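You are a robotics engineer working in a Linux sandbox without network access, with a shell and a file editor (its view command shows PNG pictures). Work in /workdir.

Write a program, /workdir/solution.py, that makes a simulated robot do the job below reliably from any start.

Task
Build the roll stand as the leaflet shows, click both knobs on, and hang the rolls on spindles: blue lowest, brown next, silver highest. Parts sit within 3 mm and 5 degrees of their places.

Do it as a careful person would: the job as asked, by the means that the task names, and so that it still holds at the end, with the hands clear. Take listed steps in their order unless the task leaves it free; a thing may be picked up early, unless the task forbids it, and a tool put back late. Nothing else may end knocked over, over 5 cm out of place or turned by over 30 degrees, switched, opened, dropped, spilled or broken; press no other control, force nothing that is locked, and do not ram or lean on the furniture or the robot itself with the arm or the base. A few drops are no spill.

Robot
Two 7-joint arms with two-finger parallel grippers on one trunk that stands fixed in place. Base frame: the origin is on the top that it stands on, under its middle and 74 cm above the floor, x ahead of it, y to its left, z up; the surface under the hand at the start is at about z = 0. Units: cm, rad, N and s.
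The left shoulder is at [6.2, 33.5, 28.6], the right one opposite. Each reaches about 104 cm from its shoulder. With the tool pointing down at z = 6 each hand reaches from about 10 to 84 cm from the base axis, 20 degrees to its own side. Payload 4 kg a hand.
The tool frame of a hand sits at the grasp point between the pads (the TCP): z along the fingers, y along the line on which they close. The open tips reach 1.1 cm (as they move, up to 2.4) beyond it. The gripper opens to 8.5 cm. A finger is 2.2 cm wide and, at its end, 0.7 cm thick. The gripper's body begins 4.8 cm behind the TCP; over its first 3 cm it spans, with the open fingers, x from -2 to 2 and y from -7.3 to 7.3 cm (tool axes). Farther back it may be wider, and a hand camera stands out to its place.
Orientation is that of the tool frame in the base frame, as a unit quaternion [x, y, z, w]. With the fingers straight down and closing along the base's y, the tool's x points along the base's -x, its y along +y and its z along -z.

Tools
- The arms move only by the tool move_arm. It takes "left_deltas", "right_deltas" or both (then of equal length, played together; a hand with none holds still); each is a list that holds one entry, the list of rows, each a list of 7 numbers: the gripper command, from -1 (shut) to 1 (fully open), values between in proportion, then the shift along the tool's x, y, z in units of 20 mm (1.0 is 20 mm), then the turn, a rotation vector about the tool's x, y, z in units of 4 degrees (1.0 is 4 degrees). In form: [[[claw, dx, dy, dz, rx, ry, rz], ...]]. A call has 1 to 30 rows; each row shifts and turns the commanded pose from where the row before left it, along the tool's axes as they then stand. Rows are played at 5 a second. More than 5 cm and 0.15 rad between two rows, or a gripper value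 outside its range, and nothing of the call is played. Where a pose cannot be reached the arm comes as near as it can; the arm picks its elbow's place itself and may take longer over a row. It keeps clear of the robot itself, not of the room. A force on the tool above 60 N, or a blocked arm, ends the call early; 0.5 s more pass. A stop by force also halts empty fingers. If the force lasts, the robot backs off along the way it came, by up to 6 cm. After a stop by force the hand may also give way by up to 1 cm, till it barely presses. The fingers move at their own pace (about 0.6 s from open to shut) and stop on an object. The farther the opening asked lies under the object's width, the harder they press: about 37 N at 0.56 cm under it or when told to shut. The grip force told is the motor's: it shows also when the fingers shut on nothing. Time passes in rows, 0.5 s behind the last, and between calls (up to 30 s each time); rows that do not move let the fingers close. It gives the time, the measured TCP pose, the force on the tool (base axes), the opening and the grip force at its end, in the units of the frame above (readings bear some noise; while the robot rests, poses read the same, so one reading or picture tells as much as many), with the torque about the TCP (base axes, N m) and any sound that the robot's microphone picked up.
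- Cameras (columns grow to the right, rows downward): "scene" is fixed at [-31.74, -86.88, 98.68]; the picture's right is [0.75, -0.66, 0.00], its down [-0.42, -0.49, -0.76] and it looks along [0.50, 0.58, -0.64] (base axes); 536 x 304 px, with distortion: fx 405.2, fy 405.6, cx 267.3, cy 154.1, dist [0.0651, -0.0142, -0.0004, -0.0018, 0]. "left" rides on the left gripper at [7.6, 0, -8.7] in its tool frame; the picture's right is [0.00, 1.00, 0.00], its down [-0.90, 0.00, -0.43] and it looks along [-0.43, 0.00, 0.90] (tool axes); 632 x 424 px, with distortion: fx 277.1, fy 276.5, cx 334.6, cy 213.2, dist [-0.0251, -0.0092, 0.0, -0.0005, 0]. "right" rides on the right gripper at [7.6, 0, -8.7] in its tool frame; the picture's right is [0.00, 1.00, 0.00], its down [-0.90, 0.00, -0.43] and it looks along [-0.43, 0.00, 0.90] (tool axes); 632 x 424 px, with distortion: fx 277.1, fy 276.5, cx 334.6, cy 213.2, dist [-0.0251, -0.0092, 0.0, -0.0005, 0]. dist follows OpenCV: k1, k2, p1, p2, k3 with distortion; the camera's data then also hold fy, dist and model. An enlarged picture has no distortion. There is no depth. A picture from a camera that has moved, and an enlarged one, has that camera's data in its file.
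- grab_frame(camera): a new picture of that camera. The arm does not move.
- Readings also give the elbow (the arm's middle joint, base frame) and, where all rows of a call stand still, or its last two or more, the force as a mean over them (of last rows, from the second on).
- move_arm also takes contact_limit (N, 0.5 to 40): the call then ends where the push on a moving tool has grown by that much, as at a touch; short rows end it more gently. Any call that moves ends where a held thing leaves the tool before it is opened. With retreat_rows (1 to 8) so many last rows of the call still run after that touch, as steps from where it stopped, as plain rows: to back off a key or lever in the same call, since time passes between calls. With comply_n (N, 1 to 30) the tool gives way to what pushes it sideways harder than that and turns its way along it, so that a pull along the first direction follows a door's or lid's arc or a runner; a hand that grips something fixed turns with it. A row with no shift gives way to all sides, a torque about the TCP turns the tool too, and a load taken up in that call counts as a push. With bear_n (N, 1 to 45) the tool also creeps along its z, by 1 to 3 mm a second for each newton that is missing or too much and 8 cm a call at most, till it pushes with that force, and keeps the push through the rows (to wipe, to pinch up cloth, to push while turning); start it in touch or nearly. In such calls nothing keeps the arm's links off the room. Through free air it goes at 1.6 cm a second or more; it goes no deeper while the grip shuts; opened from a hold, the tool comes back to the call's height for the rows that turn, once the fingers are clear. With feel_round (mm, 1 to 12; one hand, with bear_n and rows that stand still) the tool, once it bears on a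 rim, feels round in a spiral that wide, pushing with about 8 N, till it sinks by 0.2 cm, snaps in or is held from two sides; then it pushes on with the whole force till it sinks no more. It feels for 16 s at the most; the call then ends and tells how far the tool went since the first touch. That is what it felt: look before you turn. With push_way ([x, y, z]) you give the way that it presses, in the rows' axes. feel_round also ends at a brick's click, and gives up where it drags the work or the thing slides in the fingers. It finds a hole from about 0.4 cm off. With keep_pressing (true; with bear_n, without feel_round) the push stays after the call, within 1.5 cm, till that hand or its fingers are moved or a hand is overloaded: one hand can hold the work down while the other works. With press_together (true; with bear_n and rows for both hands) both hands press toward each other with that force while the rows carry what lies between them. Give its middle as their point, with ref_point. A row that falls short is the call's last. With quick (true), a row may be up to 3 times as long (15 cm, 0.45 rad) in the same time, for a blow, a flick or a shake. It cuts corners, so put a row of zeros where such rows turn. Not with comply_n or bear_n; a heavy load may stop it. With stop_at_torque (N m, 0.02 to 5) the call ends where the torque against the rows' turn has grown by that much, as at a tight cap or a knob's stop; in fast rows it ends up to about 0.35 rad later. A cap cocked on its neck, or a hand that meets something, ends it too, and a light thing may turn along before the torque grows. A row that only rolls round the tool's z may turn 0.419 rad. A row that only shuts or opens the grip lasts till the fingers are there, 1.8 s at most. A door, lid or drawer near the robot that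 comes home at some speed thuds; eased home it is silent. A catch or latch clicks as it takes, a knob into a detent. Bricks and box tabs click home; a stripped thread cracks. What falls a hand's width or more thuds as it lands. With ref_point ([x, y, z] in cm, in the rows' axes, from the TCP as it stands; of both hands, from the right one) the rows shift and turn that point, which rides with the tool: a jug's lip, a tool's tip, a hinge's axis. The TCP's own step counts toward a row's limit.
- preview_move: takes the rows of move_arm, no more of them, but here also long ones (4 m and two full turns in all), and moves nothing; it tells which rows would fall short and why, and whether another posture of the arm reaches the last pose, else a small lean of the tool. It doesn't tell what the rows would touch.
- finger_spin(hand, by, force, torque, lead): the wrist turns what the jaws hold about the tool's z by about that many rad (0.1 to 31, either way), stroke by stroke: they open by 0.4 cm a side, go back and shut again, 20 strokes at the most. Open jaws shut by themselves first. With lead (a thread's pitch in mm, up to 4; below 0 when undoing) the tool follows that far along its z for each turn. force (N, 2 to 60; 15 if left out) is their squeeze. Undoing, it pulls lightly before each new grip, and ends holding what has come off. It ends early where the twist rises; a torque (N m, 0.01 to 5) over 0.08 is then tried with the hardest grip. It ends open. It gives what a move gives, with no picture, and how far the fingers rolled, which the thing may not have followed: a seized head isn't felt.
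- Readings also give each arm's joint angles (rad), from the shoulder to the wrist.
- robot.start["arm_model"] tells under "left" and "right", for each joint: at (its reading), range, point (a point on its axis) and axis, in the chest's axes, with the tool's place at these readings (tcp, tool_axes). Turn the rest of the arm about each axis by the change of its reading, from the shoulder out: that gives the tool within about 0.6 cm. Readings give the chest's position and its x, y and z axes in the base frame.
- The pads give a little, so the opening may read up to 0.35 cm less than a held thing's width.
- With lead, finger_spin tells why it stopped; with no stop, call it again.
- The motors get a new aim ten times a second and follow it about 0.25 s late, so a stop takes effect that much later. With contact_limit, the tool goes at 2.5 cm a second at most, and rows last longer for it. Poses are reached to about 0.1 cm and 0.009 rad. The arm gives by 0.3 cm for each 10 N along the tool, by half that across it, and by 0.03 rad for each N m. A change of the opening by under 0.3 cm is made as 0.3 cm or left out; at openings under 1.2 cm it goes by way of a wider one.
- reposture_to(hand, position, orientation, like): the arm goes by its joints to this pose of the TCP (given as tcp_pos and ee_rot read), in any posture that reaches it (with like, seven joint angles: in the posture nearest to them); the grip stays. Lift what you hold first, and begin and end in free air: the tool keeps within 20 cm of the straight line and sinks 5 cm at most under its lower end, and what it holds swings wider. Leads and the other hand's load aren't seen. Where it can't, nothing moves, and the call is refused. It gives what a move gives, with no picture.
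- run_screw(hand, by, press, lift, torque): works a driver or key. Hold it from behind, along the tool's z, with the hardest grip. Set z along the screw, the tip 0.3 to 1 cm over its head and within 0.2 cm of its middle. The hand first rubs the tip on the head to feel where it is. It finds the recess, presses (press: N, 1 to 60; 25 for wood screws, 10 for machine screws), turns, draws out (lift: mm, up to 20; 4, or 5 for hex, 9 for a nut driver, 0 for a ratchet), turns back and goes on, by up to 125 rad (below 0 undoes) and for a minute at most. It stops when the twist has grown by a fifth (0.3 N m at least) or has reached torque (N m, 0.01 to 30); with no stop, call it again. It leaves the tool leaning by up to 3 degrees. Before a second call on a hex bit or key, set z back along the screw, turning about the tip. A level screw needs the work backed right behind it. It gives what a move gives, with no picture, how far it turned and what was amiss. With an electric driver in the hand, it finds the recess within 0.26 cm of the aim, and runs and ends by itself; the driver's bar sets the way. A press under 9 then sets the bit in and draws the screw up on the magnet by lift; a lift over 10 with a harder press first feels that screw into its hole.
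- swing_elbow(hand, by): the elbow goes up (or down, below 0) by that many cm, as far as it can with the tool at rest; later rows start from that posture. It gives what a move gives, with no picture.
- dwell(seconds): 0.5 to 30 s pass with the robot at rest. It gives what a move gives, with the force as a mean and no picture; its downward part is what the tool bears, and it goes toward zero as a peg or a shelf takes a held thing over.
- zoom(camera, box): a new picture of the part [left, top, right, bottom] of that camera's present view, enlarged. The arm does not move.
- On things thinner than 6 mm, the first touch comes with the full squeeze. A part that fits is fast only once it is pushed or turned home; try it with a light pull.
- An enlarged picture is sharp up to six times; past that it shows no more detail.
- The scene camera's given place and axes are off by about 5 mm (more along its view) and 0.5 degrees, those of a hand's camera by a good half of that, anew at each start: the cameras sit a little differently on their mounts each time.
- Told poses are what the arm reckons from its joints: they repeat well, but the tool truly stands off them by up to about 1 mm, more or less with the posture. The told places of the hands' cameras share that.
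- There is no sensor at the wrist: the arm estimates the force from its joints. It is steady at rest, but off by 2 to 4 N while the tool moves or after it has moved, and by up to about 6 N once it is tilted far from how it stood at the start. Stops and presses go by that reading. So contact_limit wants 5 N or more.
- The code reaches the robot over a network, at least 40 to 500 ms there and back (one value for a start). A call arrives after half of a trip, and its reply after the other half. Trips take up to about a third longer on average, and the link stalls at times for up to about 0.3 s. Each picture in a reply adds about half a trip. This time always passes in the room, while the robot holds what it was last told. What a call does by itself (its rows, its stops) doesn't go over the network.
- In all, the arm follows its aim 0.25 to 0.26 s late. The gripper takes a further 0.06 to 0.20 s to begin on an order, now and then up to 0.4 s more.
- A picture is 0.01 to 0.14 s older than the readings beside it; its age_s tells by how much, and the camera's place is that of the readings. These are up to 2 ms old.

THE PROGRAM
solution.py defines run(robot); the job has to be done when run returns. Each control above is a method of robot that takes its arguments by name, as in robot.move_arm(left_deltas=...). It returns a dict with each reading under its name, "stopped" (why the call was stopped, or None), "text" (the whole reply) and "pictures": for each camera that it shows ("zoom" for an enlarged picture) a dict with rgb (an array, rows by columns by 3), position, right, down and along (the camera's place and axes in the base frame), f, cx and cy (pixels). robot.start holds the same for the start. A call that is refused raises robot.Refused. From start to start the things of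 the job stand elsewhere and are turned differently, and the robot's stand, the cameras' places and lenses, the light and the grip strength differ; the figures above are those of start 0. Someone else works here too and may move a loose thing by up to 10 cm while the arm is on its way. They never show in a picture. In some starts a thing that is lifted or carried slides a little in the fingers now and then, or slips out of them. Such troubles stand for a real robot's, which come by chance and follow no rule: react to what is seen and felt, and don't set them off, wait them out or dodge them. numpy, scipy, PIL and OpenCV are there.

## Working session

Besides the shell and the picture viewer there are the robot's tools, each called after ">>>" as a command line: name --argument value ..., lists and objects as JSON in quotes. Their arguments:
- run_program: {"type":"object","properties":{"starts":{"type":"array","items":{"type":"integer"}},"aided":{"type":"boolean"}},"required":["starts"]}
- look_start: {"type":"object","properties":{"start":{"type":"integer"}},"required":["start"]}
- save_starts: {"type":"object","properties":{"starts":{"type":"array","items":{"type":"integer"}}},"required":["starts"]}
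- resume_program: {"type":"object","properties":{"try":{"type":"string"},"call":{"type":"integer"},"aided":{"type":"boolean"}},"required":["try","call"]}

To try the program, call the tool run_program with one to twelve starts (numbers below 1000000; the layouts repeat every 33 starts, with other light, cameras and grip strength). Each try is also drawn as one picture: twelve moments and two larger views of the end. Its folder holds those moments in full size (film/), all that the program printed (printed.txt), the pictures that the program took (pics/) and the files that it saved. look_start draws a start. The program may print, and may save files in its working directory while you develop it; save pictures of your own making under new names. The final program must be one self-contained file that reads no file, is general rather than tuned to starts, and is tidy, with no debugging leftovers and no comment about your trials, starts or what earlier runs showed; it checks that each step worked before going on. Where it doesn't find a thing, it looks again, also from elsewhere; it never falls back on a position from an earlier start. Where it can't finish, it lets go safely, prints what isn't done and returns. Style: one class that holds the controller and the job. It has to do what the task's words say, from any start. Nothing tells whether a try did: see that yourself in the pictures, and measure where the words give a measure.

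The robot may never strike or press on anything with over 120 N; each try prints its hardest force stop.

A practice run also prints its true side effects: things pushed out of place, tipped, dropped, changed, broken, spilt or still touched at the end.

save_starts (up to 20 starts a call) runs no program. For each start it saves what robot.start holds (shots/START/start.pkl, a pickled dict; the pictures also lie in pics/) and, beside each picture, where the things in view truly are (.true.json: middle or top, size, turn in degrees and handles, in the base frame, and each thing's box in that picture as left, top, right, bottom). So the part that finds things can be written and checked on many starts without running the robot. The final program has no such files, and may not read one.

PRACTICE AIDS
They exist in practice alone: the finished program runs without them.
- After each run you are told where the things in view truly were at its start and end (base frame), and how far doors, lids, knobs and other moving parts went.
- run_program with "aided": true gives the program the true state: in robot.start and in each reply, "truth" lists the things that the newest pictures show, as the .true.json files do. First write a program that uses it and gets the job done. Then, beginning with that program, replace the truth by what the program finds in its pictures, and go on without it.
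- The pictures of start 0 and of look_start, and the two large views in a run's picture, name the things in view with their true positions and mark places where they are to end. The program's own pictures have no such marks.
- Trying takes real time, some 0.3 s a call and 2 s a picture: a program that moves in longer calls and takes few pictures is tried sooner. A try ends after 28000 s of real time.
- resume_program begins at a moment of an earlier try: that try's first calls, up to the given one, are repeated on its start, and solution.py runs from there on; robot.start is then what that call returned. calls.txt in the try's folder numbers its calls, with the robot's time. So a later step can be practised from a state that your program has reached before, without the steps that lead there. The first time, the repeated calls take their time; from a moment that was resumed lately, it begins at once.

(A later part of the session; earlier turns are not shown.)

```bash
cd /workdir; wc -l dev/p*.py; cat dev/p1_shapes.py
```

```text
  562 dev/p1_shapes.py
  390 dev/p2_arm.py
  221 dev/p3_vision.py
   53 dev/p4_survey.py
  125 dev/p5_handle.py
  241 dev/p6_job.py
 1592 total
"""Builds the roll stand of the leaflet and hangs the three rolls on it.

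Parts are found by fitting their outlines to the pictures of the hand cameras.  Grips and paths are
chosen with a model of the arms and the bench, and each step is checked before the next begins.
Lengths are in cm, angles in degrees (joints in rad), and poses are 4 x 4 matrices.
"""
import heapq
import itertools
from functools import lru_cache, partial
from types import SimpleNamespace as Record

import cv2
import numpy as np
from scipy import fft
from scipy.spatial.transform import Rotation

HANDS = ("left", "right")
OTHER = {"left": "right", "right": "left"}
X, Y, Z = np.eye(3)
OPEN = 8.5


# ---------------------------------------------------------------- poses

def shift(x=0.0, y=0.0, z=0.0):
    pose = np.eye(4)
    pose[:3, 3] = x, y, z
    return pose


def turn(axis, degrees):
    pose = np.eye(4)
    pose[:3, :3] = cv2.Rodrigues(np.asarray(axis, float) * np.radians(degrees))[0]
    return pose


def frame(x, y, origin=(0, 0, 0)):
    """The pose with this x axis, and its y axis as near to y as can be."""
    pose = shift(*origin)
    z = unit(np.cross(x, y))
    pose[:3, :3] = np.column_stack([unit(x), np.cross(z, unit(x)), z])
    return pose


def motion(step):
    """The pose for six numbers: a shift and a rotation vector in degrees."""
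    return shift(*step[:3]) @ turn(step[3:], 1.0)


def gap(a, b):
    """The six numbers that lead from pose a to pose b, in a's axes."""
    between = inverse(a) @ b
    return np.r_[between[:3, 3], Rotation.from_matrix(between[:3, :3]).as_rotvec(degrees=True)]


def inverse(pose):
    back = np.eye(4)
    back[:3, :3] = pose[:3, :3].T
    back[:3, 3] = -pose[:3, :3].T @ pose[:3, 3]
    return back


def moved(pose, points):
    return points @ pose[:3, :3].T + pose[:3, 3]


def norm(vectors):
    return np.sqrt(np.sum(np.square(vectors), axis=-1))


def unit(vectors):
    return np.asarray(vectors, float) / np.maximum(norm(vectors), 1e-9)[..., None]


def heading(vector):
    return np.degrees(np.arctan2(vector[1], vector[0]))


def angle(a, b):
    return np.degrees(np.arccos(np.clip(unit(a) @ unit(b), -1, 1)))


def carried(pose, balls):
    """Balls are rows of x, y, z and radius."""
    return np.c_[moved(pose, balls[:, :3]), balls[:, 3]]


def apart(balls, others):
    """The least distance between two sets of balls."""
    squares = np.sum(balls[:, :3] ** 2, 1)[:, None] + np.sum(others[:, :3] ** 2, 1) - 2 * balls[:, :3] @ others[:, :3].T
    return np.min(np.sqrt(np.maximum(squares, 0)) - balls[:, 3:] - others[:, 3], initial=np.inf)


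def spaced(a, b, step):
    """Evenly spaced points between a and b, the ends left out."""
    count = max(1, int(round(norm(np.subtract(b, a)) / step)))
    return np.add(a, np.outer((np.arange(count) + 0.5) / count, np.subtract(b, a)))


def level_ways(a, b):
    """The two ways round from pose a to pose b along which the x axis stays level, the shorter first."""
    yaws = [heading(pose[:3, 0]) for pose in (a, b)]
    spins = [np.degrees(np.arctan2(pose[2, 1], pose[2, 2])) for pose in (a, b)]
    short = (yaws[1] - yaws[0] + 180) % 360 - 180
    for turned in (short, short - np.copysign(360, short)):
        ends = np.r_[a[:3, 3], yaws[0], spins[0]], np.r_[b[:3, 3], yaws[0] + turned, spins[1]]
        yield [shift(*at[:3]) @ turn(Z, at[3]) @ turn(X, at[4]) for at in np.linspace(*ends, int(abs(turned) / 21) + 3)]


def line(stops, step=4.0, degrees=8.0):
    """Poses along the straight lines through the stops, the first stop left out."""
    poses = []
    for a, b in zip(stops, stops[1:]):
        way = gap(a, b)
        count = max(1, int(np.ceil(norm(way[:3]) / step)), int(np.ceil(norm(way[3:]) / degrees)))
        poses += [a @ motion(way * (k + 1) / count) for k in range(count)]
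    return poses


# ---------------------------------------------------------------- shapes

GRID, CELL = 0.05, 0.5


def solid(rings, span=None, place=np.eye(4)):
    """An outline with its holes, drawn out along z over the span, or without a span spun about x."""
    rings = [np.array(ring, float) for ring in rings]
    if span is None:
        rings = [np.vstack([rings[0], rings[0][::-1] * [1, -1]])]
    low, high = rings[0].min(0), rings[0].max(0)
    corner = low - 1.0
    inside = np.zeros(np.ceil((high + 1.0 - corner) / GRID).astype(int)[::-1], np.uint8)
    cv2.fillPoly(inside, [np.round((ring - corner) / GRID * 16).astype(np.int32) for ring in rings], 1, shift=4)
    field = GRID * (cv2.distanceTransform(1 - inside, cv2.DIST_L2, 5) - cv2.distanceTransform(inside, cv2.DIST_L2, 5))
    depth = span or (low[1], high[1])
    return Record(rings=rings, span=span, place=place, back=inverse(place), corner=corner, field=field + GRID * inside,
                  low=np.r_[low, depth[0]], high=np.r_[high, depth[1]])


def depth_in(piece, points):
    """Signed distance to a solid, of points in its own axes."""
    flat = points[..., :2] if piece.span else np.stack([points[..., 0], norm(points[..., 1:])], -1)
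    cell = (flat - piece.corner) / GRID
    held = np.clip(cell, 0, np.array(piece.field.shape[::-1]) - 1)
    index = np.rint(held).astype(int)
    across = piece.field[index[..., 1], index[..., 0]]
    beyond = GRID * norm(cell - held)
    across = np.where(beyond > 0, np.maximum(np.hypot(across, beyond), 0.9 + beyond), across)
    if not piece.span:
        return across
    along = np.maximum(piece.span[0] - points[..., 2], points[..., 2] - piece.span[1])
    return np.where((across > 0) & (along > 0), np.hypot(across, along), np.maximum(across, along))


def distance(shape, points):
    return np.min([depth_in(piece, moved(piece.back, points)) for piece in shape.solids], axis=0)


def edge_points(piece, step):
    """Rows of point, direction and the normals of both faces, along the sharp edges of a solid."""
    rows = []
    if not piece.span:
        profile = piece.rings[0][:len(piece.rings[0]) // 2]
        if np.all(profile[0] == profile[-1]):
            profile = np.vstack([profile, profile[1]])
        for before, at, after in zip(profile, profile[1:], profile[2:]):
            normals = unit(np.array([at - before, after - at]))[:, ::-1] * [-1, 1]
            for a in np.linspace(0, 2 * np.pi, max(16, int(2 * np.pi * at[1] / step)), endpoint=False):
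                out = np.array([0, np.cos(a), np.sin(a)])
                rows.append([at[0] * X + at[1] * out, np.cross(X, out)] + [n[0] * X + n[1] * out for n in normals])
    for k, ring in enumerate(piece.rings if piece.span else []):
        ring = np.c_[ring, np.zeros(len(ring))]
        ways = unit(np.roll(ring, -1, 0) - ring)
        outward = np.sign(np.cross(ring, np.roll(ring, -1, 0))[:, 2].sum()) * (-1 if k else 1)
        normals = outward * np.cross(ways, Z)
        for i, (a, b) in enumerate(zip(ring, np.roll(ring, -1, 0))):
            for height, face in zip(piece.span, (-Z, Z)):
                rows += [[p + height * Z, ways[i], normals[i], face] for p in spaced(a, b, step)]
            if angle(ways[i - 1], ways[i]) > 24:
                rows += [[p, Z, normals[i - 1], normals[i]]
                         for p in spaced(a + piece.span[0] * Z, a + piece.span[1] * Z, step)]
    rows = np.array(rows) @ piece.place[:3, :3].T
    rows[:, 0] += piece.place[:3, 3]
    return rows


def limb_points(piece, eye, step):
    """Rows like those of edge_points, along the outline that a spun solid shows to the eye."""
    eye, profile = moved(piece.back, eye), piece.rings[0][:len(piece.rings[0]) // 2]
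    rows = [np.zeros((0, 4, 3))]
    for a, b in zip(profile, profile[1:]):
        ahead, up = unit(b - a)
        if ahead > 0.5 and a[1] > 0:
            x, radius = spaced(a, b, step).T
            reach = np.clip((radius + up * (eye[0] - x) / ahead) / max(norm(eye[1:]), 1e-6), -1, 1)
            for side in (-1, 1):
                round_by = np.arctan2(eye[2], eye[1]) + side * np.arccos(reach)
                out = np.c_[0 * x, np.cos(round_by), np.sin(round_by)]
                points, normals = np.outer(x, X) + radius[:, None] * out, ahead * out - up * X
                lean = 0.3 * unit(eye - points)
                rows.append(np.stack([points, ahead * X + up * out, normals + lean, normals - lean], 1)[abs(reach) < 1])
    rows = np.vstack(rows) @ piece.place[:3, :3].T
    rows[:, 0] += piece.place[:3, 3]
    return rows


def skin_points(piece, step):
    """Rows of point and normal, spread over the faces of a solid."""
    rows = []
    if piece.span:
        cells = np.array(list(itertools.product(*[spaced([a], [b], step)[:, 0] for a, b in zip(piece.low, piece.high)][:2], [0.0])))
        cells = cells[depth_in(piece, cells + np.mean(piece.span) * Z) < -0.2]
        rows += [[p + height * Z, face] for height, face in zip(piece.span, (-Z, Z)) for p in cells]
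        ring = np.c_[piece.rings[0], np.full(len(piece.rings[0]), np.mean(piece.span))]
        outward = np.sign(np.cross(ring, np.roll(ring, -1, 0))[:, 2].sum())
        for a, b in zip(ring, np.roll(ring, -1, 0)):
            rows += [[p, outward * np.cross(unit(b - a), Z)] for p in spaced(a, b, step)]
    else:
        profile = piece.rings[0][:len(piece.rings[0]) // 2]
        for a, b in zip(profile, profile[1:]):
            n = unit(b - a)[::-1] * [-1, 1]
            for p, t in itertools.product(spaced(a, b, step), np.linspace(0, 2 * np.pi, 12, endpoint=False)):
                out = np.array([0, np.cos(t), np.sin(t)])
                rows.append([p[0] * X + p[1] * out, n[0] * X + n[1] * out])
    rows = np.array(rows) @ piece.place[:3, :3].T
    rows[:, 0] += piece.place[:3, 3]
    return rows


def shape(solids, colour=None, step=0.4, width=None):
    """A rigid thing; width is what the fingers span when they hold it."""
    edges = np.vstack([edge_points(piece, step) for piece in solids])
    skin = np.vstack([skin_points(piece, 2 * step) for piece in solids])
    points = np.vstack([edges[::2, 0], skin[:, 0]])
    middle = (points.min(0) + points.max(0)) / 2
    return Record(solids=solids, colour=colour, width=width, edges=edges, skin=skin, points=points, step=step,
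                  middle=middle, radius=norm(points - middle).max())


def oblong(x, y, radius=0.0, at=(0, 0)):
    """Outline with half sizes x and y, and rounded corners."""
    ring = []
    for k, signs in enumerate([(1, 1), (-1, 1), (-1, -1), (1, -1)]):
        for a in np.radians(90 * k + (np.linspace(0, 90, 5) if radius else np.zeros(1))):
            ring.append(np.multiply(signs, [x - radius, y - radius]) + radius * np.array([np.cos(a), np.sin(a)]) + at)
    return ring


def circle(radius, at):
    return [np.add(at, [radius * np.cos(a), radius * np.sin(a)]) for a in np.radians(np.arange(0, 360, 20))]


def mirrored(half):
    return [(-x, y) for x, y in half[::-1]] + list(half)


def notch(x, floor, half, rise, flare):
    """A panel's notch, from its higher side to its lower one."""
    top, (wider, lower) = floor + rise, flare
    side = [(half + wider, top), (half, top - lower), (half, floor)]
    return [(x + a, y) for a, y in side] + [(x - a, y) for a, y in side[::-1]]


def roll_shape(radius, colour):
    profile = [(-ROLL_END, CORE), (-ROLL_END, radius), (ROLL_END, radius), (ROLL_END, CORE), (-ROLL_END, CORE)]
    return shape([solid([profile])], colour, width=2 * radius)


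def tray_shape(cradles, height, reach):
    posts = [solid([oblong(reach, 0.5, at=(x, y))], (1, height)) for x in cradles for y in (-7.7, 7.7)]
    return shape([solid([oblong(15, 15)], (0, 1))] + posts, "grey", step=1.0)


# The stand's axes: x along the spindles, y from the low front to the high back, z up from the bench.
SLOT_X, BASE_TOP = 11.3, 2.0
RAIL_Y, RAIL_FLOOR, RAIL_NOTCH = -9.2, 2.3, 1.2
STUD_Y, POST_TOP, STUD_TOP = 9.3, 12.6, 14.7
SEATS = {"silver": (5.5, 7.8), "brown": (0.0, 5.8), "blue": (-5.5, 3.8)}
CORE, SPINDLE_RADIUS, NECK_RADIUS, SPINDLE_END, ROLL_END = 1.3, 0.8, 0.4, 14.5, 10.0
SAG = CORE - SPINDLE_RADIUS
KNOB_HEIGHT = 2.1

PANEL_OUTLINE = ([(-10.5, 0), (-6, 0), (-6, -0.8), (-5.8, -1), (5.8, -1), (6, -0.8), (6, 0), (10.5, 0),
                  (10.5, POST_TOP), (8.3, POST_TOP), (8.3, 9.8)]
                 + notch(*SEATS["silver"], 0.55, 2.0, (0.35, 0.7)) + [(3.7, 9.8), (1.8, 7.8)]
                 + notch(*SEATS["brown"], 0.55, 2.0, (0.35, 0.7)) + [(-1.8, 7.8), (-3.7, 5.8)]
                 + notch(*SEATS["blue"], 0.55, 2.0, (0.35, 0.7)) + [(-7.3, 5.8), (-8.0, 3.5)]
                 + notch(RAIL_Y, RAIL_FLOOR, 0.59, 1.2, (0.12, 0.3)) + [(-10.5, 3.5)])
STUD = solid([[(0, 0), (0, 0.4), (2.0, 0.4), (2.1, 0.3), (2.1, 0)]], place=frame(Y, -X, (STUD_Y, POST_TOP, 0)))
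SLOTS = [oblong(0.65, 6.05, at=(x, 0)) for x in (-SLOT_X, SLOT_X)]
SHAPES = {
    "base": shape([solid([oblong(13.5, 11, 1.0)] + SLOTS, (0, BASE_TOP))] + [solid([slot], (0, 0.9)) for slot in SLOTS],
                  "wood", step=0.5),
< truncated lines 316-323 >
...pindle": shape([solid([mirrored([(10.1, 0.8), (10.45, NECK_RADIUS), (12.15, NECK_RADIUS), (12.5, 0.8), (14.25, 0.8),
                                       (SPINDLE_END, 0.55), (SPINDLE_END, 0)])])], "white", step=0.3, width=1.6),
    "silver": roll_shape(1.75, "silver"),
    "brown": roll_shape(2.15, "brown"),
    "blue": roll_shape(2.05, "blue"),
    "left tray": tray_shape((-11, -4, 3.3), 3.5, 2.5),
    "right tray": tray_shape((-7.3, -2.5, 2.3, 7.6), 2.4, 1.7),
    "mast foot": shape([solid([oblong(9.5, 3, at=(-1.5, 0))], (0, 11)), solid([circle(5.5, (0, 0))], (0, 8))], step=3.0),
}
UPRIGHT, ON_END, DOWN = frame(X, Z), frame(Z, Y), frame(-X, Y)
CAMERA, CAMERA_PITCH = np.array([7.65, 0, -8.66]), 25.4

# How each kind of part rests at first, and the leeway of that guess.
FLAT, RACKED, LOOSE = (0.7, 0.7, 0.1, 0.2, 0.2, 2.5), (0.8, 0.8, 0.3, 1.0, 0.7, 2.5), (0.8, 0.8, 0.9, 0.1, 4.0, 2.5)
STILL, IN_HAND = (0.5, 0.5, 0.06, 0.1, 0.1, 1.5), (0.4, 0.1, 0.3, 0.3, 2.0, 0.3)
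RELEASE, GENTLE = 0.8, 4.0
SURE = {"base": 0.25, "left tray": 0.1, "right tray": 0.1, "panel": 0.3, "rail": 0.38, "tie": 0.4, "spindle": 0.28,
        "silver": 0.25, "brown": 0.4, "blue": 0.4, "knob": 0.25}
RESTS = {"base": [(np.eye(4), FLAT)], "left tray": [(np.eye(4), FLAT)], "right tray": [(np.eye(4), FLAT)],
         "panel": [(shift(z=2) @ UPRIGHT, (1.2, 1.2, 0.2, 1.0, 0.5, 3.0))], "rail": [(shift(z=2.5) @ UPRIGHT, RACKED)],
         "tie": [(shift(z=2.3), RACKED)], "spindle": [(shift(z=2.6), RACKED)],
         "silver": [(shift(z=2.4), LOOSE)], "brown": [(shift(z=3.4), LOOSE)], "blue": [(shift(z=3.3), LOOSE)],
         "knob": [(shift(z=1.5) @ ON_END, (0.5, 0.5, 0.5, 1, 1, 0.1))]}

# Where the parts belong, in the stand's axes, and the offsets from there by which they come in.
PLACES = {"panel": [shift(x, 0, BASE_TOP) @ frame(Y, Z) for x in (-SLOT_X, SLOT_X)],
          "rail": [shift(0, RAIL_Y, BASE_TOP + RAIL_FLOOR - RAIL_NOTCH + 1.5) @ UPRIGHT],
          "tie": [shift(0, STUD_Y, BASE_TOP + POST_TOP + 0.5)],
          "knob": [shift(x, STUD_Y, BASE_TOP + POST_TOP + 1 + KNOB_HEIGHT / 2) @ ON_END for x in (-SLOT_X, SLOT_X)],
          "spindle": [shift(0, y, BASE_TOP + floor + NECK_RADIUS) for y, floor in SEATS.values()]}
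ENTRIES = {"panel": [(0, 0, 4.0), (0, 0, 1.6)], "rail": [(0, 0, 6.0), (0, 0, 3.0)], "tie": [(0, 0, 5.0), (0, 0, 2.6)],
           "knob": [(0, 0, 4.5), (0, 0, 1.8)], "spindle": [(0, -2, 17.0), (0, -1, 5.5), (0, 0, 3.0)]}


# Where to feel for a stud's top, the likeliest offsets first.
PECKS = sorted((0.15 * np.array([i + j % 2 / 2, 0.87 * j]) for i in range(-3, 4) for j in range(-2, 3)), key=lambda at: norm(at * [1, 1.3]))[:15]


def viewpoint(target, reach, yaw, lean=0.0):
    """The tool pose whose camera looks at the target from so far, leaning so much from straight down."""
    camera = shift(*target) @ turn(Z, yaw) @ turn(Y, -lean) @ DOWN @ shift(z=-reach)
    return camera @ turn(Y, CAMERA_PITCH) @ shift(*-CAMERA)


def tip_depth(opening):
    """How far the finger tips reach beyond the TCP at this opening."""
    return np.sqrt(5.72 ** 2 - (3.71 - (OPEN - opening) / 2) ** 2) - 3.25


@lru_cache(maxsize=None)
def finger_pieces(opening):
    """Convex pieces of one finger: half width along x, and outline in the tool's y and z."""
    pad, tip = opening / 2, tip_depth(opening)
    knuckle = [np.interp(opening, (0, 3, 5.5, OPEN), v) for v in ((5.7, 6.1, 6.3, 6.35), (-6.7, -7.3, -8.05, -9.0))]
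    return [(1.1, [(pad, tip), (pad + 0.7, tip), (pad + 0.7, tip - 3.8), (pad, tip - 3.8)]),
            (0.7, [(pad + 0.7, tip - 0.7), (pad + 1.3, tip - 0.7), (pad + 1.3, tip - 3.8), (pad + 0.7, tip - 3.8)]),
            (1.4, [(pad + 1.3, tip - 3.8), (pad + 3.1, tip - 4.6), (knuckle[0] + 0.65, knuckle[1]),
                   (knuckle[0], knuckle[1] - 0.6), (pad + 1.3, tip - 5.4)]),
            (1.9, [(pad + 0.1, tip - 3.9), (pad + 1.3, tip - 3.9), (2.2, -8.0), (0.7, -8.0)])]


@lru_cache(maxsize=None)
def hand_balls(opening):
    """The hand as rows of x, y, z and radius in the tool's axes, with the room that each needs."""
    balls = []
    for k, (half, outline) in enumerate(finger_pieces(opening)):
        for a, b in zip(outline, outline[1:] + outline[:1]):
            for y, z in [a] + list(spaced(a, b, 0.6 if k < 2 else 1.0)):
                balls += [(x, side * y, z, 0.1 if k < 2 else 0.3) for x in (-half, 0, half) for side in (-1, 1)]
    balls += [(x, y, -5.8, 1.5) for x in (-1, 1) for y in (-2, 0, 2)]
    balls += [(0, y, -8.3, 3.0) for y in (-2, 2)]
    balls += [(0, 0, z, 4.6) for z in (-11.5, -14.5)] + [(0, 0, z, 5.0) for z in (-18, -22, -26)]
    balls += [(x, y, z, 1.7) for x, z in ((8.0, -9.4), (8.6, -11.0), (5.5, -11.8)) for y in (-1.1, 1.1)]
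    balls += [(-4.0, y, z, 1.9) for y in (-1.2, 1.2) for z in (-9.5, -11.8)]
    balls += [(5.0, y, -16.5, 3.4) for y in (-2.2, 2.2)]
    return np.array(balls)


# ---------------------------------------------------------------- holds

def pinches(kind, tips, way, across, pitches, clearance, cost=0.0):
    """Holds with the finger tips at a point of the part: cost, tool pose in the part's axes, and opening."""
    part, found = SHAPES[kind], []
    balls = hand_balls(part.width)
    balls = balls[balls[:, 3] > 0.2]
    for pitch in pitches:
        hold = (frame(np.cross(across, way), across, tips) @ shift(z=-0.9) @ turn(Y, pitch)
                @ shift(z=0.9 - tip_depth(part.width)))
        if np.min(distance(part, moved(hold, balls[:, :3])) - balls[:, 3]) > 0.1:
            found.append((cost + abs(pitch - pitches[0]) / 15, hold, part.width + clearance))
    return found


@lru_cache(maxsize=None)
def holds(kind):
    """The ways to hold a kind of part, the best first; the camera is mostly on the side of the nearer end."""
    some, many = (0, 15, -15), (0, 15, -15, 30, -30, 45, -45)
    if kind == "panel":
        found = [hold for side, cost in ((-1, 0.0), (1, 0.3)) for depth, more in ((5.8, 0.0), (6.5, 0.5))
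                 for hold in pinches(kind, (2.4, depth, 0), -Y, side * Z, many[:5], 1.8, cost + more)]
    elif kind == "rail":
        found = pinches(kind, (4.5, -0.1, 0), -Y, Z, many, 2.0) + pinches(kind, (4.5, 0.3, 0), -Y, Z, many, 2.0, 0.5)
    elif kind == "tie":
        found = pinches(kind, (4.5, 0, -0.8), -Z, -Y, many, 1.6) + pinches(kind, (4.5, 0, -0.25), -Z, -Y, many, 1.6, 0.8)
    elif kind == "knob":
        found = [hold for tips, cost in ((-0.6, 0.0), (-0.25, 0.7))
                 for hold in pinches(kind, (tips, 0, 0), -X, Y, many + (55, -55), 2.0, cost)]
    elif kind == "spindle":
        found = [hold for x, tips, pitch, cost in ((-13.75, -0.9, 25, 0.0), (-13.65, -0.9, 15, 0.6), (-13.45, -0.9, 0, 1.6), (-13.45, -0.5, 0, 2.3))
                 for hold in pinches(kind, (x, 0, tips), -Z, -Y, [pitch], 1.8, cost)]
    else:
        found = [hold for tips, cost in ((-0.9, 0.0), (-0.5, 0.6)) for hold in pinches(kind, (3.5, 0, tips), -Z, -Y, some, 1.6, cost)]
    return sorted(found, key=lambda hold: hold[0])


def twins(kind, pose):
    """All poses in which the part looks as it does in this one."""
    if kind == "panel":
        return [pose]
    if kind in ("rail", "tie"):
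        flips = [np.eye(4), turn(Y, 180)] + [turn(X, 180), turn(Z, 180)] * (kind == "tie")
        return [pose @ flip for flip in flips]
    if abs(pose[2, 0]) < 0.8:
        pose = frame(pose[:3, 0], np.cross(Z, pose[:3, 0]), pose[:3, 3])
    if kind == "knob":
        return [pose @ turn(X, spin) for spin in range(0, 360, 30)]
    return [pose @ turn(Z, flip) @ turn(X, spin) for flip in (0, 180) for spin in (0, 8, -8, 16, -16, 25, -25, 35, -35, 45, -45, 55, -55, 65, -65)]


# ---------------------------------------------------------------- pictures

# Mean and spread of log(red / green), log(blue / green) and log(green), against the bench's colour.
COLOURS = {"wood": ((0.12, -0.39, -0.35), (0.07, 0.12, 0.55)), "dark": ((0.21, -0.02, -0.95), (0.08, 0.10, 0.50)),
           "red": ((0.85, 0.10, -1.20), (0.30, 0.20, 0.70)), "white": ((-0.03, 0.08, 0.20), (0.06, 0.07, 0.33)),
           "blue": ((-0.55, 0.50, -0.50), (0.20, 0.18, 0.60)), "brown": ((0.28, -0.41, -0.65), (0.07, 0.13, 0.50)),
           "silver": ((-0.01, 0.04, -0.30), (0.09, 0.14, 0.90)), "grey": ((-0.06, 0.14, -0.45), (0.06, 0.07, 0.35))}


def likeness(tints, colour):
    """From 0 to 1, how much these tints look like the colour."""
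    mean, spread = COLOURS[colour]
    return 1 / (1 + (np.sum(np.square((tints - np.float32(mean)) / np.float32(spread)), -1) / 4) ** 2)


def project(view, points):
    """Pixels and depths of points in a view."""
    seen = moved(inverse(view.pose), points)
    depth = seen[..., 2]
    flat = seen[..., :2] / np.maximum(depth, 0.3)[..., None]
    k1, k2, p1, p2, k3 = view.dist
    square = np.minimum(np.sum(flat ** 2, -1, keepdims=True), 2.4)
    flat = flat * (1 + square * (k1 + square * (k2 + square * k3)) + 2 * (np.clip(flat, -2, 2) @ [p2, p1])[..., None]) + square * [p2, p1]
    return flat * view.focal + view.centre, depth


def sample(image, pixels):
    if not len(pixels):
        return np.zeros(pixels.shape[:-1] + image.shape[2:])
    maps = np.float32(pixels).reshape(len(pixels), -1, 2)
    found = cv2.remap(image, maps, None, cv2.INTER_LINEAR, borderMode=cv2.BORDER_REPLICATE)
    return found.reshape(pixels.shape[:-1] + image.shape[2:])


def in_sight(view, pixels, depths):
    """Which points lie in the picture and not behind the robot."""
    inside = np.all((pixels > 5) & (pixels < np.array(view.image.shape[1::-1]) - 6), -1) & (depths > 3)
    return inside & (depths < sample(view.screen, pixels / 4))


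def hidden(points, eye, part, margin):
    """Which points this part hides from the eye."""
    back = inverse(part.pose)
    points, shape = moved(back, points), part.shape
    rays = unit(moved(back, eye) - points)
    nearest = np.sum((shape.middle - points) * rays, 1)
    half = np.sqrt(np.maximum((shape.radius + 0.5) ** 2 - norm(shape.middle - points) ** 2 + nearest ** 2, 0))
    gone, end = np.maximum(nearest - half, 0.2), np.minimum(nearest + half, norm(moved(back, eye) - points))
    found, going = np.zeros(len(points), bool), np.flatnonzero(end > gone)
    while len(going):
        clear = distance(shape, points[going] + gone[going, None] * rays[going])
        found[going] = clear < margin
        gone[going] += np.maximum(clear - margin, 0.3)
        going = going[~found[going] & (gone[going] < end[going])]
    return found


def outline(part, view, others):
    """The part's edges in sight: points, pixels, outward directions, pixels per cm of shift, and which are its rim."""
    eye = view.pose[:3, 3]
    own_eye = moved(inverse(part.pose), eye)
    rows = np.vstack([part.shape.edges] + [limb_points(piece, own_eye, part.shape.step)
                                           for piece in part.shape.solids if not piece.span])
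    rays = unit(own_eye - rows[:, 0])
    facing = np.sum(rows[:, 2:] * rays[:, None], -1)
    keep = (facing.max(1) > 0.1) & (norm(np.cross(rays, rows[:, 1])) > 0.3)
    rows, rim = rows[keep] @ part.pose[:3, :3].T, facing[keep].min(1) < 0.03
    points = rows[:, 0] + part.pose[:3, 3]
    keep = in_sight(view, *project(view, points)) if len(points) else np.zeros(0, bool)
    for other in [part] + [thing for thing in others if thing is not part]:
        keep[keep] = ~hidden(points[keep], eye, other, -0.06 if other is part else 0.03)
    rows, rim, points = rows[keep], rim[keep], points[keep]
    pixels = project(view, points)[0]
    slopes = (project(view, points[:, None] + 0.01 * np.eye(3))[0] - pixels[:, None]) / 0.01
    across = unit(np.einsum("nij,ni->nj", slopes, rows[:, 1]))[:, ::-1] * [1, -1]
    across *= np.where(np.einsum("nij,ni,nj->n", slopes, rows[:, 2] + rows[:, 3], across) < 0, -1, 1)[:, None]
    return Record(points=points, pixels=pixels, across=across, rim=rim, gain=np.einsum("nij,nj->ni", slopes, across))


def steps_across(view, edges, colour, reach):
    """The likeliest colour steps across each edge, within reach pixels: their offsets and weights."""
    offsets = np.arange(-reach - 3, reach + 3.1, 0.5)
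    lines = edges.pixels[:, None] + offsets[:, None] * edges.across[:, None]
    along = edges.across[:, None, ::-1] * [1.2, -1.2]
    before, on, after = [sample(view.image, lines + k * along) for k in (-1, 0, 1)]
    strip = (before + on + after) / 3
    level = (strip[:, :-8] + strip[:, 8:]) / 2

    def size(change):
        plain = np.sum(change * unit(level), -1)
        return np.sqrt(np.maximum(5 * np.sum(change ** 2, -1) - 4 * plain ** 2, 0))

    rise = size(strip[:, 6:-2] - strip[:, 2:-6])
    slant = size((after - before)[:, 4:-4]) / 1.2
    low, top, high = rise[:, :-2], rise[:, 1:-1], rise[:, 2:]
    places = offsets[5:-5] + 0.25 * (high - low) / np.maximum(2 * top - low - high, 1e-6) * ((top >= low) & (top > high))
    weights = ((top >= low) & (top > high)) * top ** 2 / (top ** 2 + (0.06 * norm(level[:, 1:-1]) + 4) ** 2 + 2 * slant[:, 1:-1] ** 2)
    like = likeness(sample(view.tints, lines), colour)
    inner, outer = like[:, 1:-9], like[:, 9:-1]
    weights *= np.where(edges.rim[:, None], (0.2 + 0.8 * inner) * (1 - 0.4 * outer), 0.2 + 0.6 * np.maximum(inner, outer))
    best = np.argsort(-weights, 1)[:, :3 + int(reach / 6)]
    return np.take_along_axis(places, best, 1), np.take_along_axis(weights, best, 1)


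def edge_field(image, strong):
    """Cosine and sine of twice the direction across each edge, faded out where the step is less than strong."""
    down, right = np.gradient(image, axis=(0, 1))
    return np.array([np.sum(right ** 2 - down ** 2, -1), 2 * np.sum(right * down, -1)]) / (np.sum(right ** 2 + down ** 2, -1) + strong ** 2)


def leverage(edges, pose):
    """How each edge moves in the picture with the six numbers of a motion about this pose."""
    return np.c_[edges.gain @ pose[:3, :3], np.radians(np.cross(edges.points - pose[:3, 3], edges.gain)) @ pose[:3, :3]]


def align(slopes, places, weights, scales, firsts, expected, spread, blurs):
    """From each first guess, the motion that lays the edges on colour steps; gives the best one."""
    tries, noise = firsts, np.hypot(0.5, 0.025 * scales)
    for blur in blurs:
        width = np.hypot(noise + 0.3, blur * scales)
        off = places - (tries @ slopes.T)[..., None]
        votes = weights * np.exp(-0.5 * (off / width[:, None]) ** 2)
        total = votes.sum(-1) + 0.2
        trust = 0.25 / (total * (noise ** 2 + 0.1 * (blur * scales) ** 2))
        normal = (slopes.T * (trust * votes.sum(-1))[:, None]) @ slopes + np.diag(1 / spread ** 2)
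        pull = (trust * np.sum(votes * off, -1)) @ slopes + (expected - tries) / spread ** 2
        tries = tries + np.linalg.solve(normal, pull[..., None])[..., 0]
    merit = 0.25 * np.log(total).sum(1) - 0.5 * np.sum(((tries - expected) / spread) ** 2, 1)
    return tries[np.argmax(merit)]


class Trouble(Exception):
    """A step did not work out."""
```

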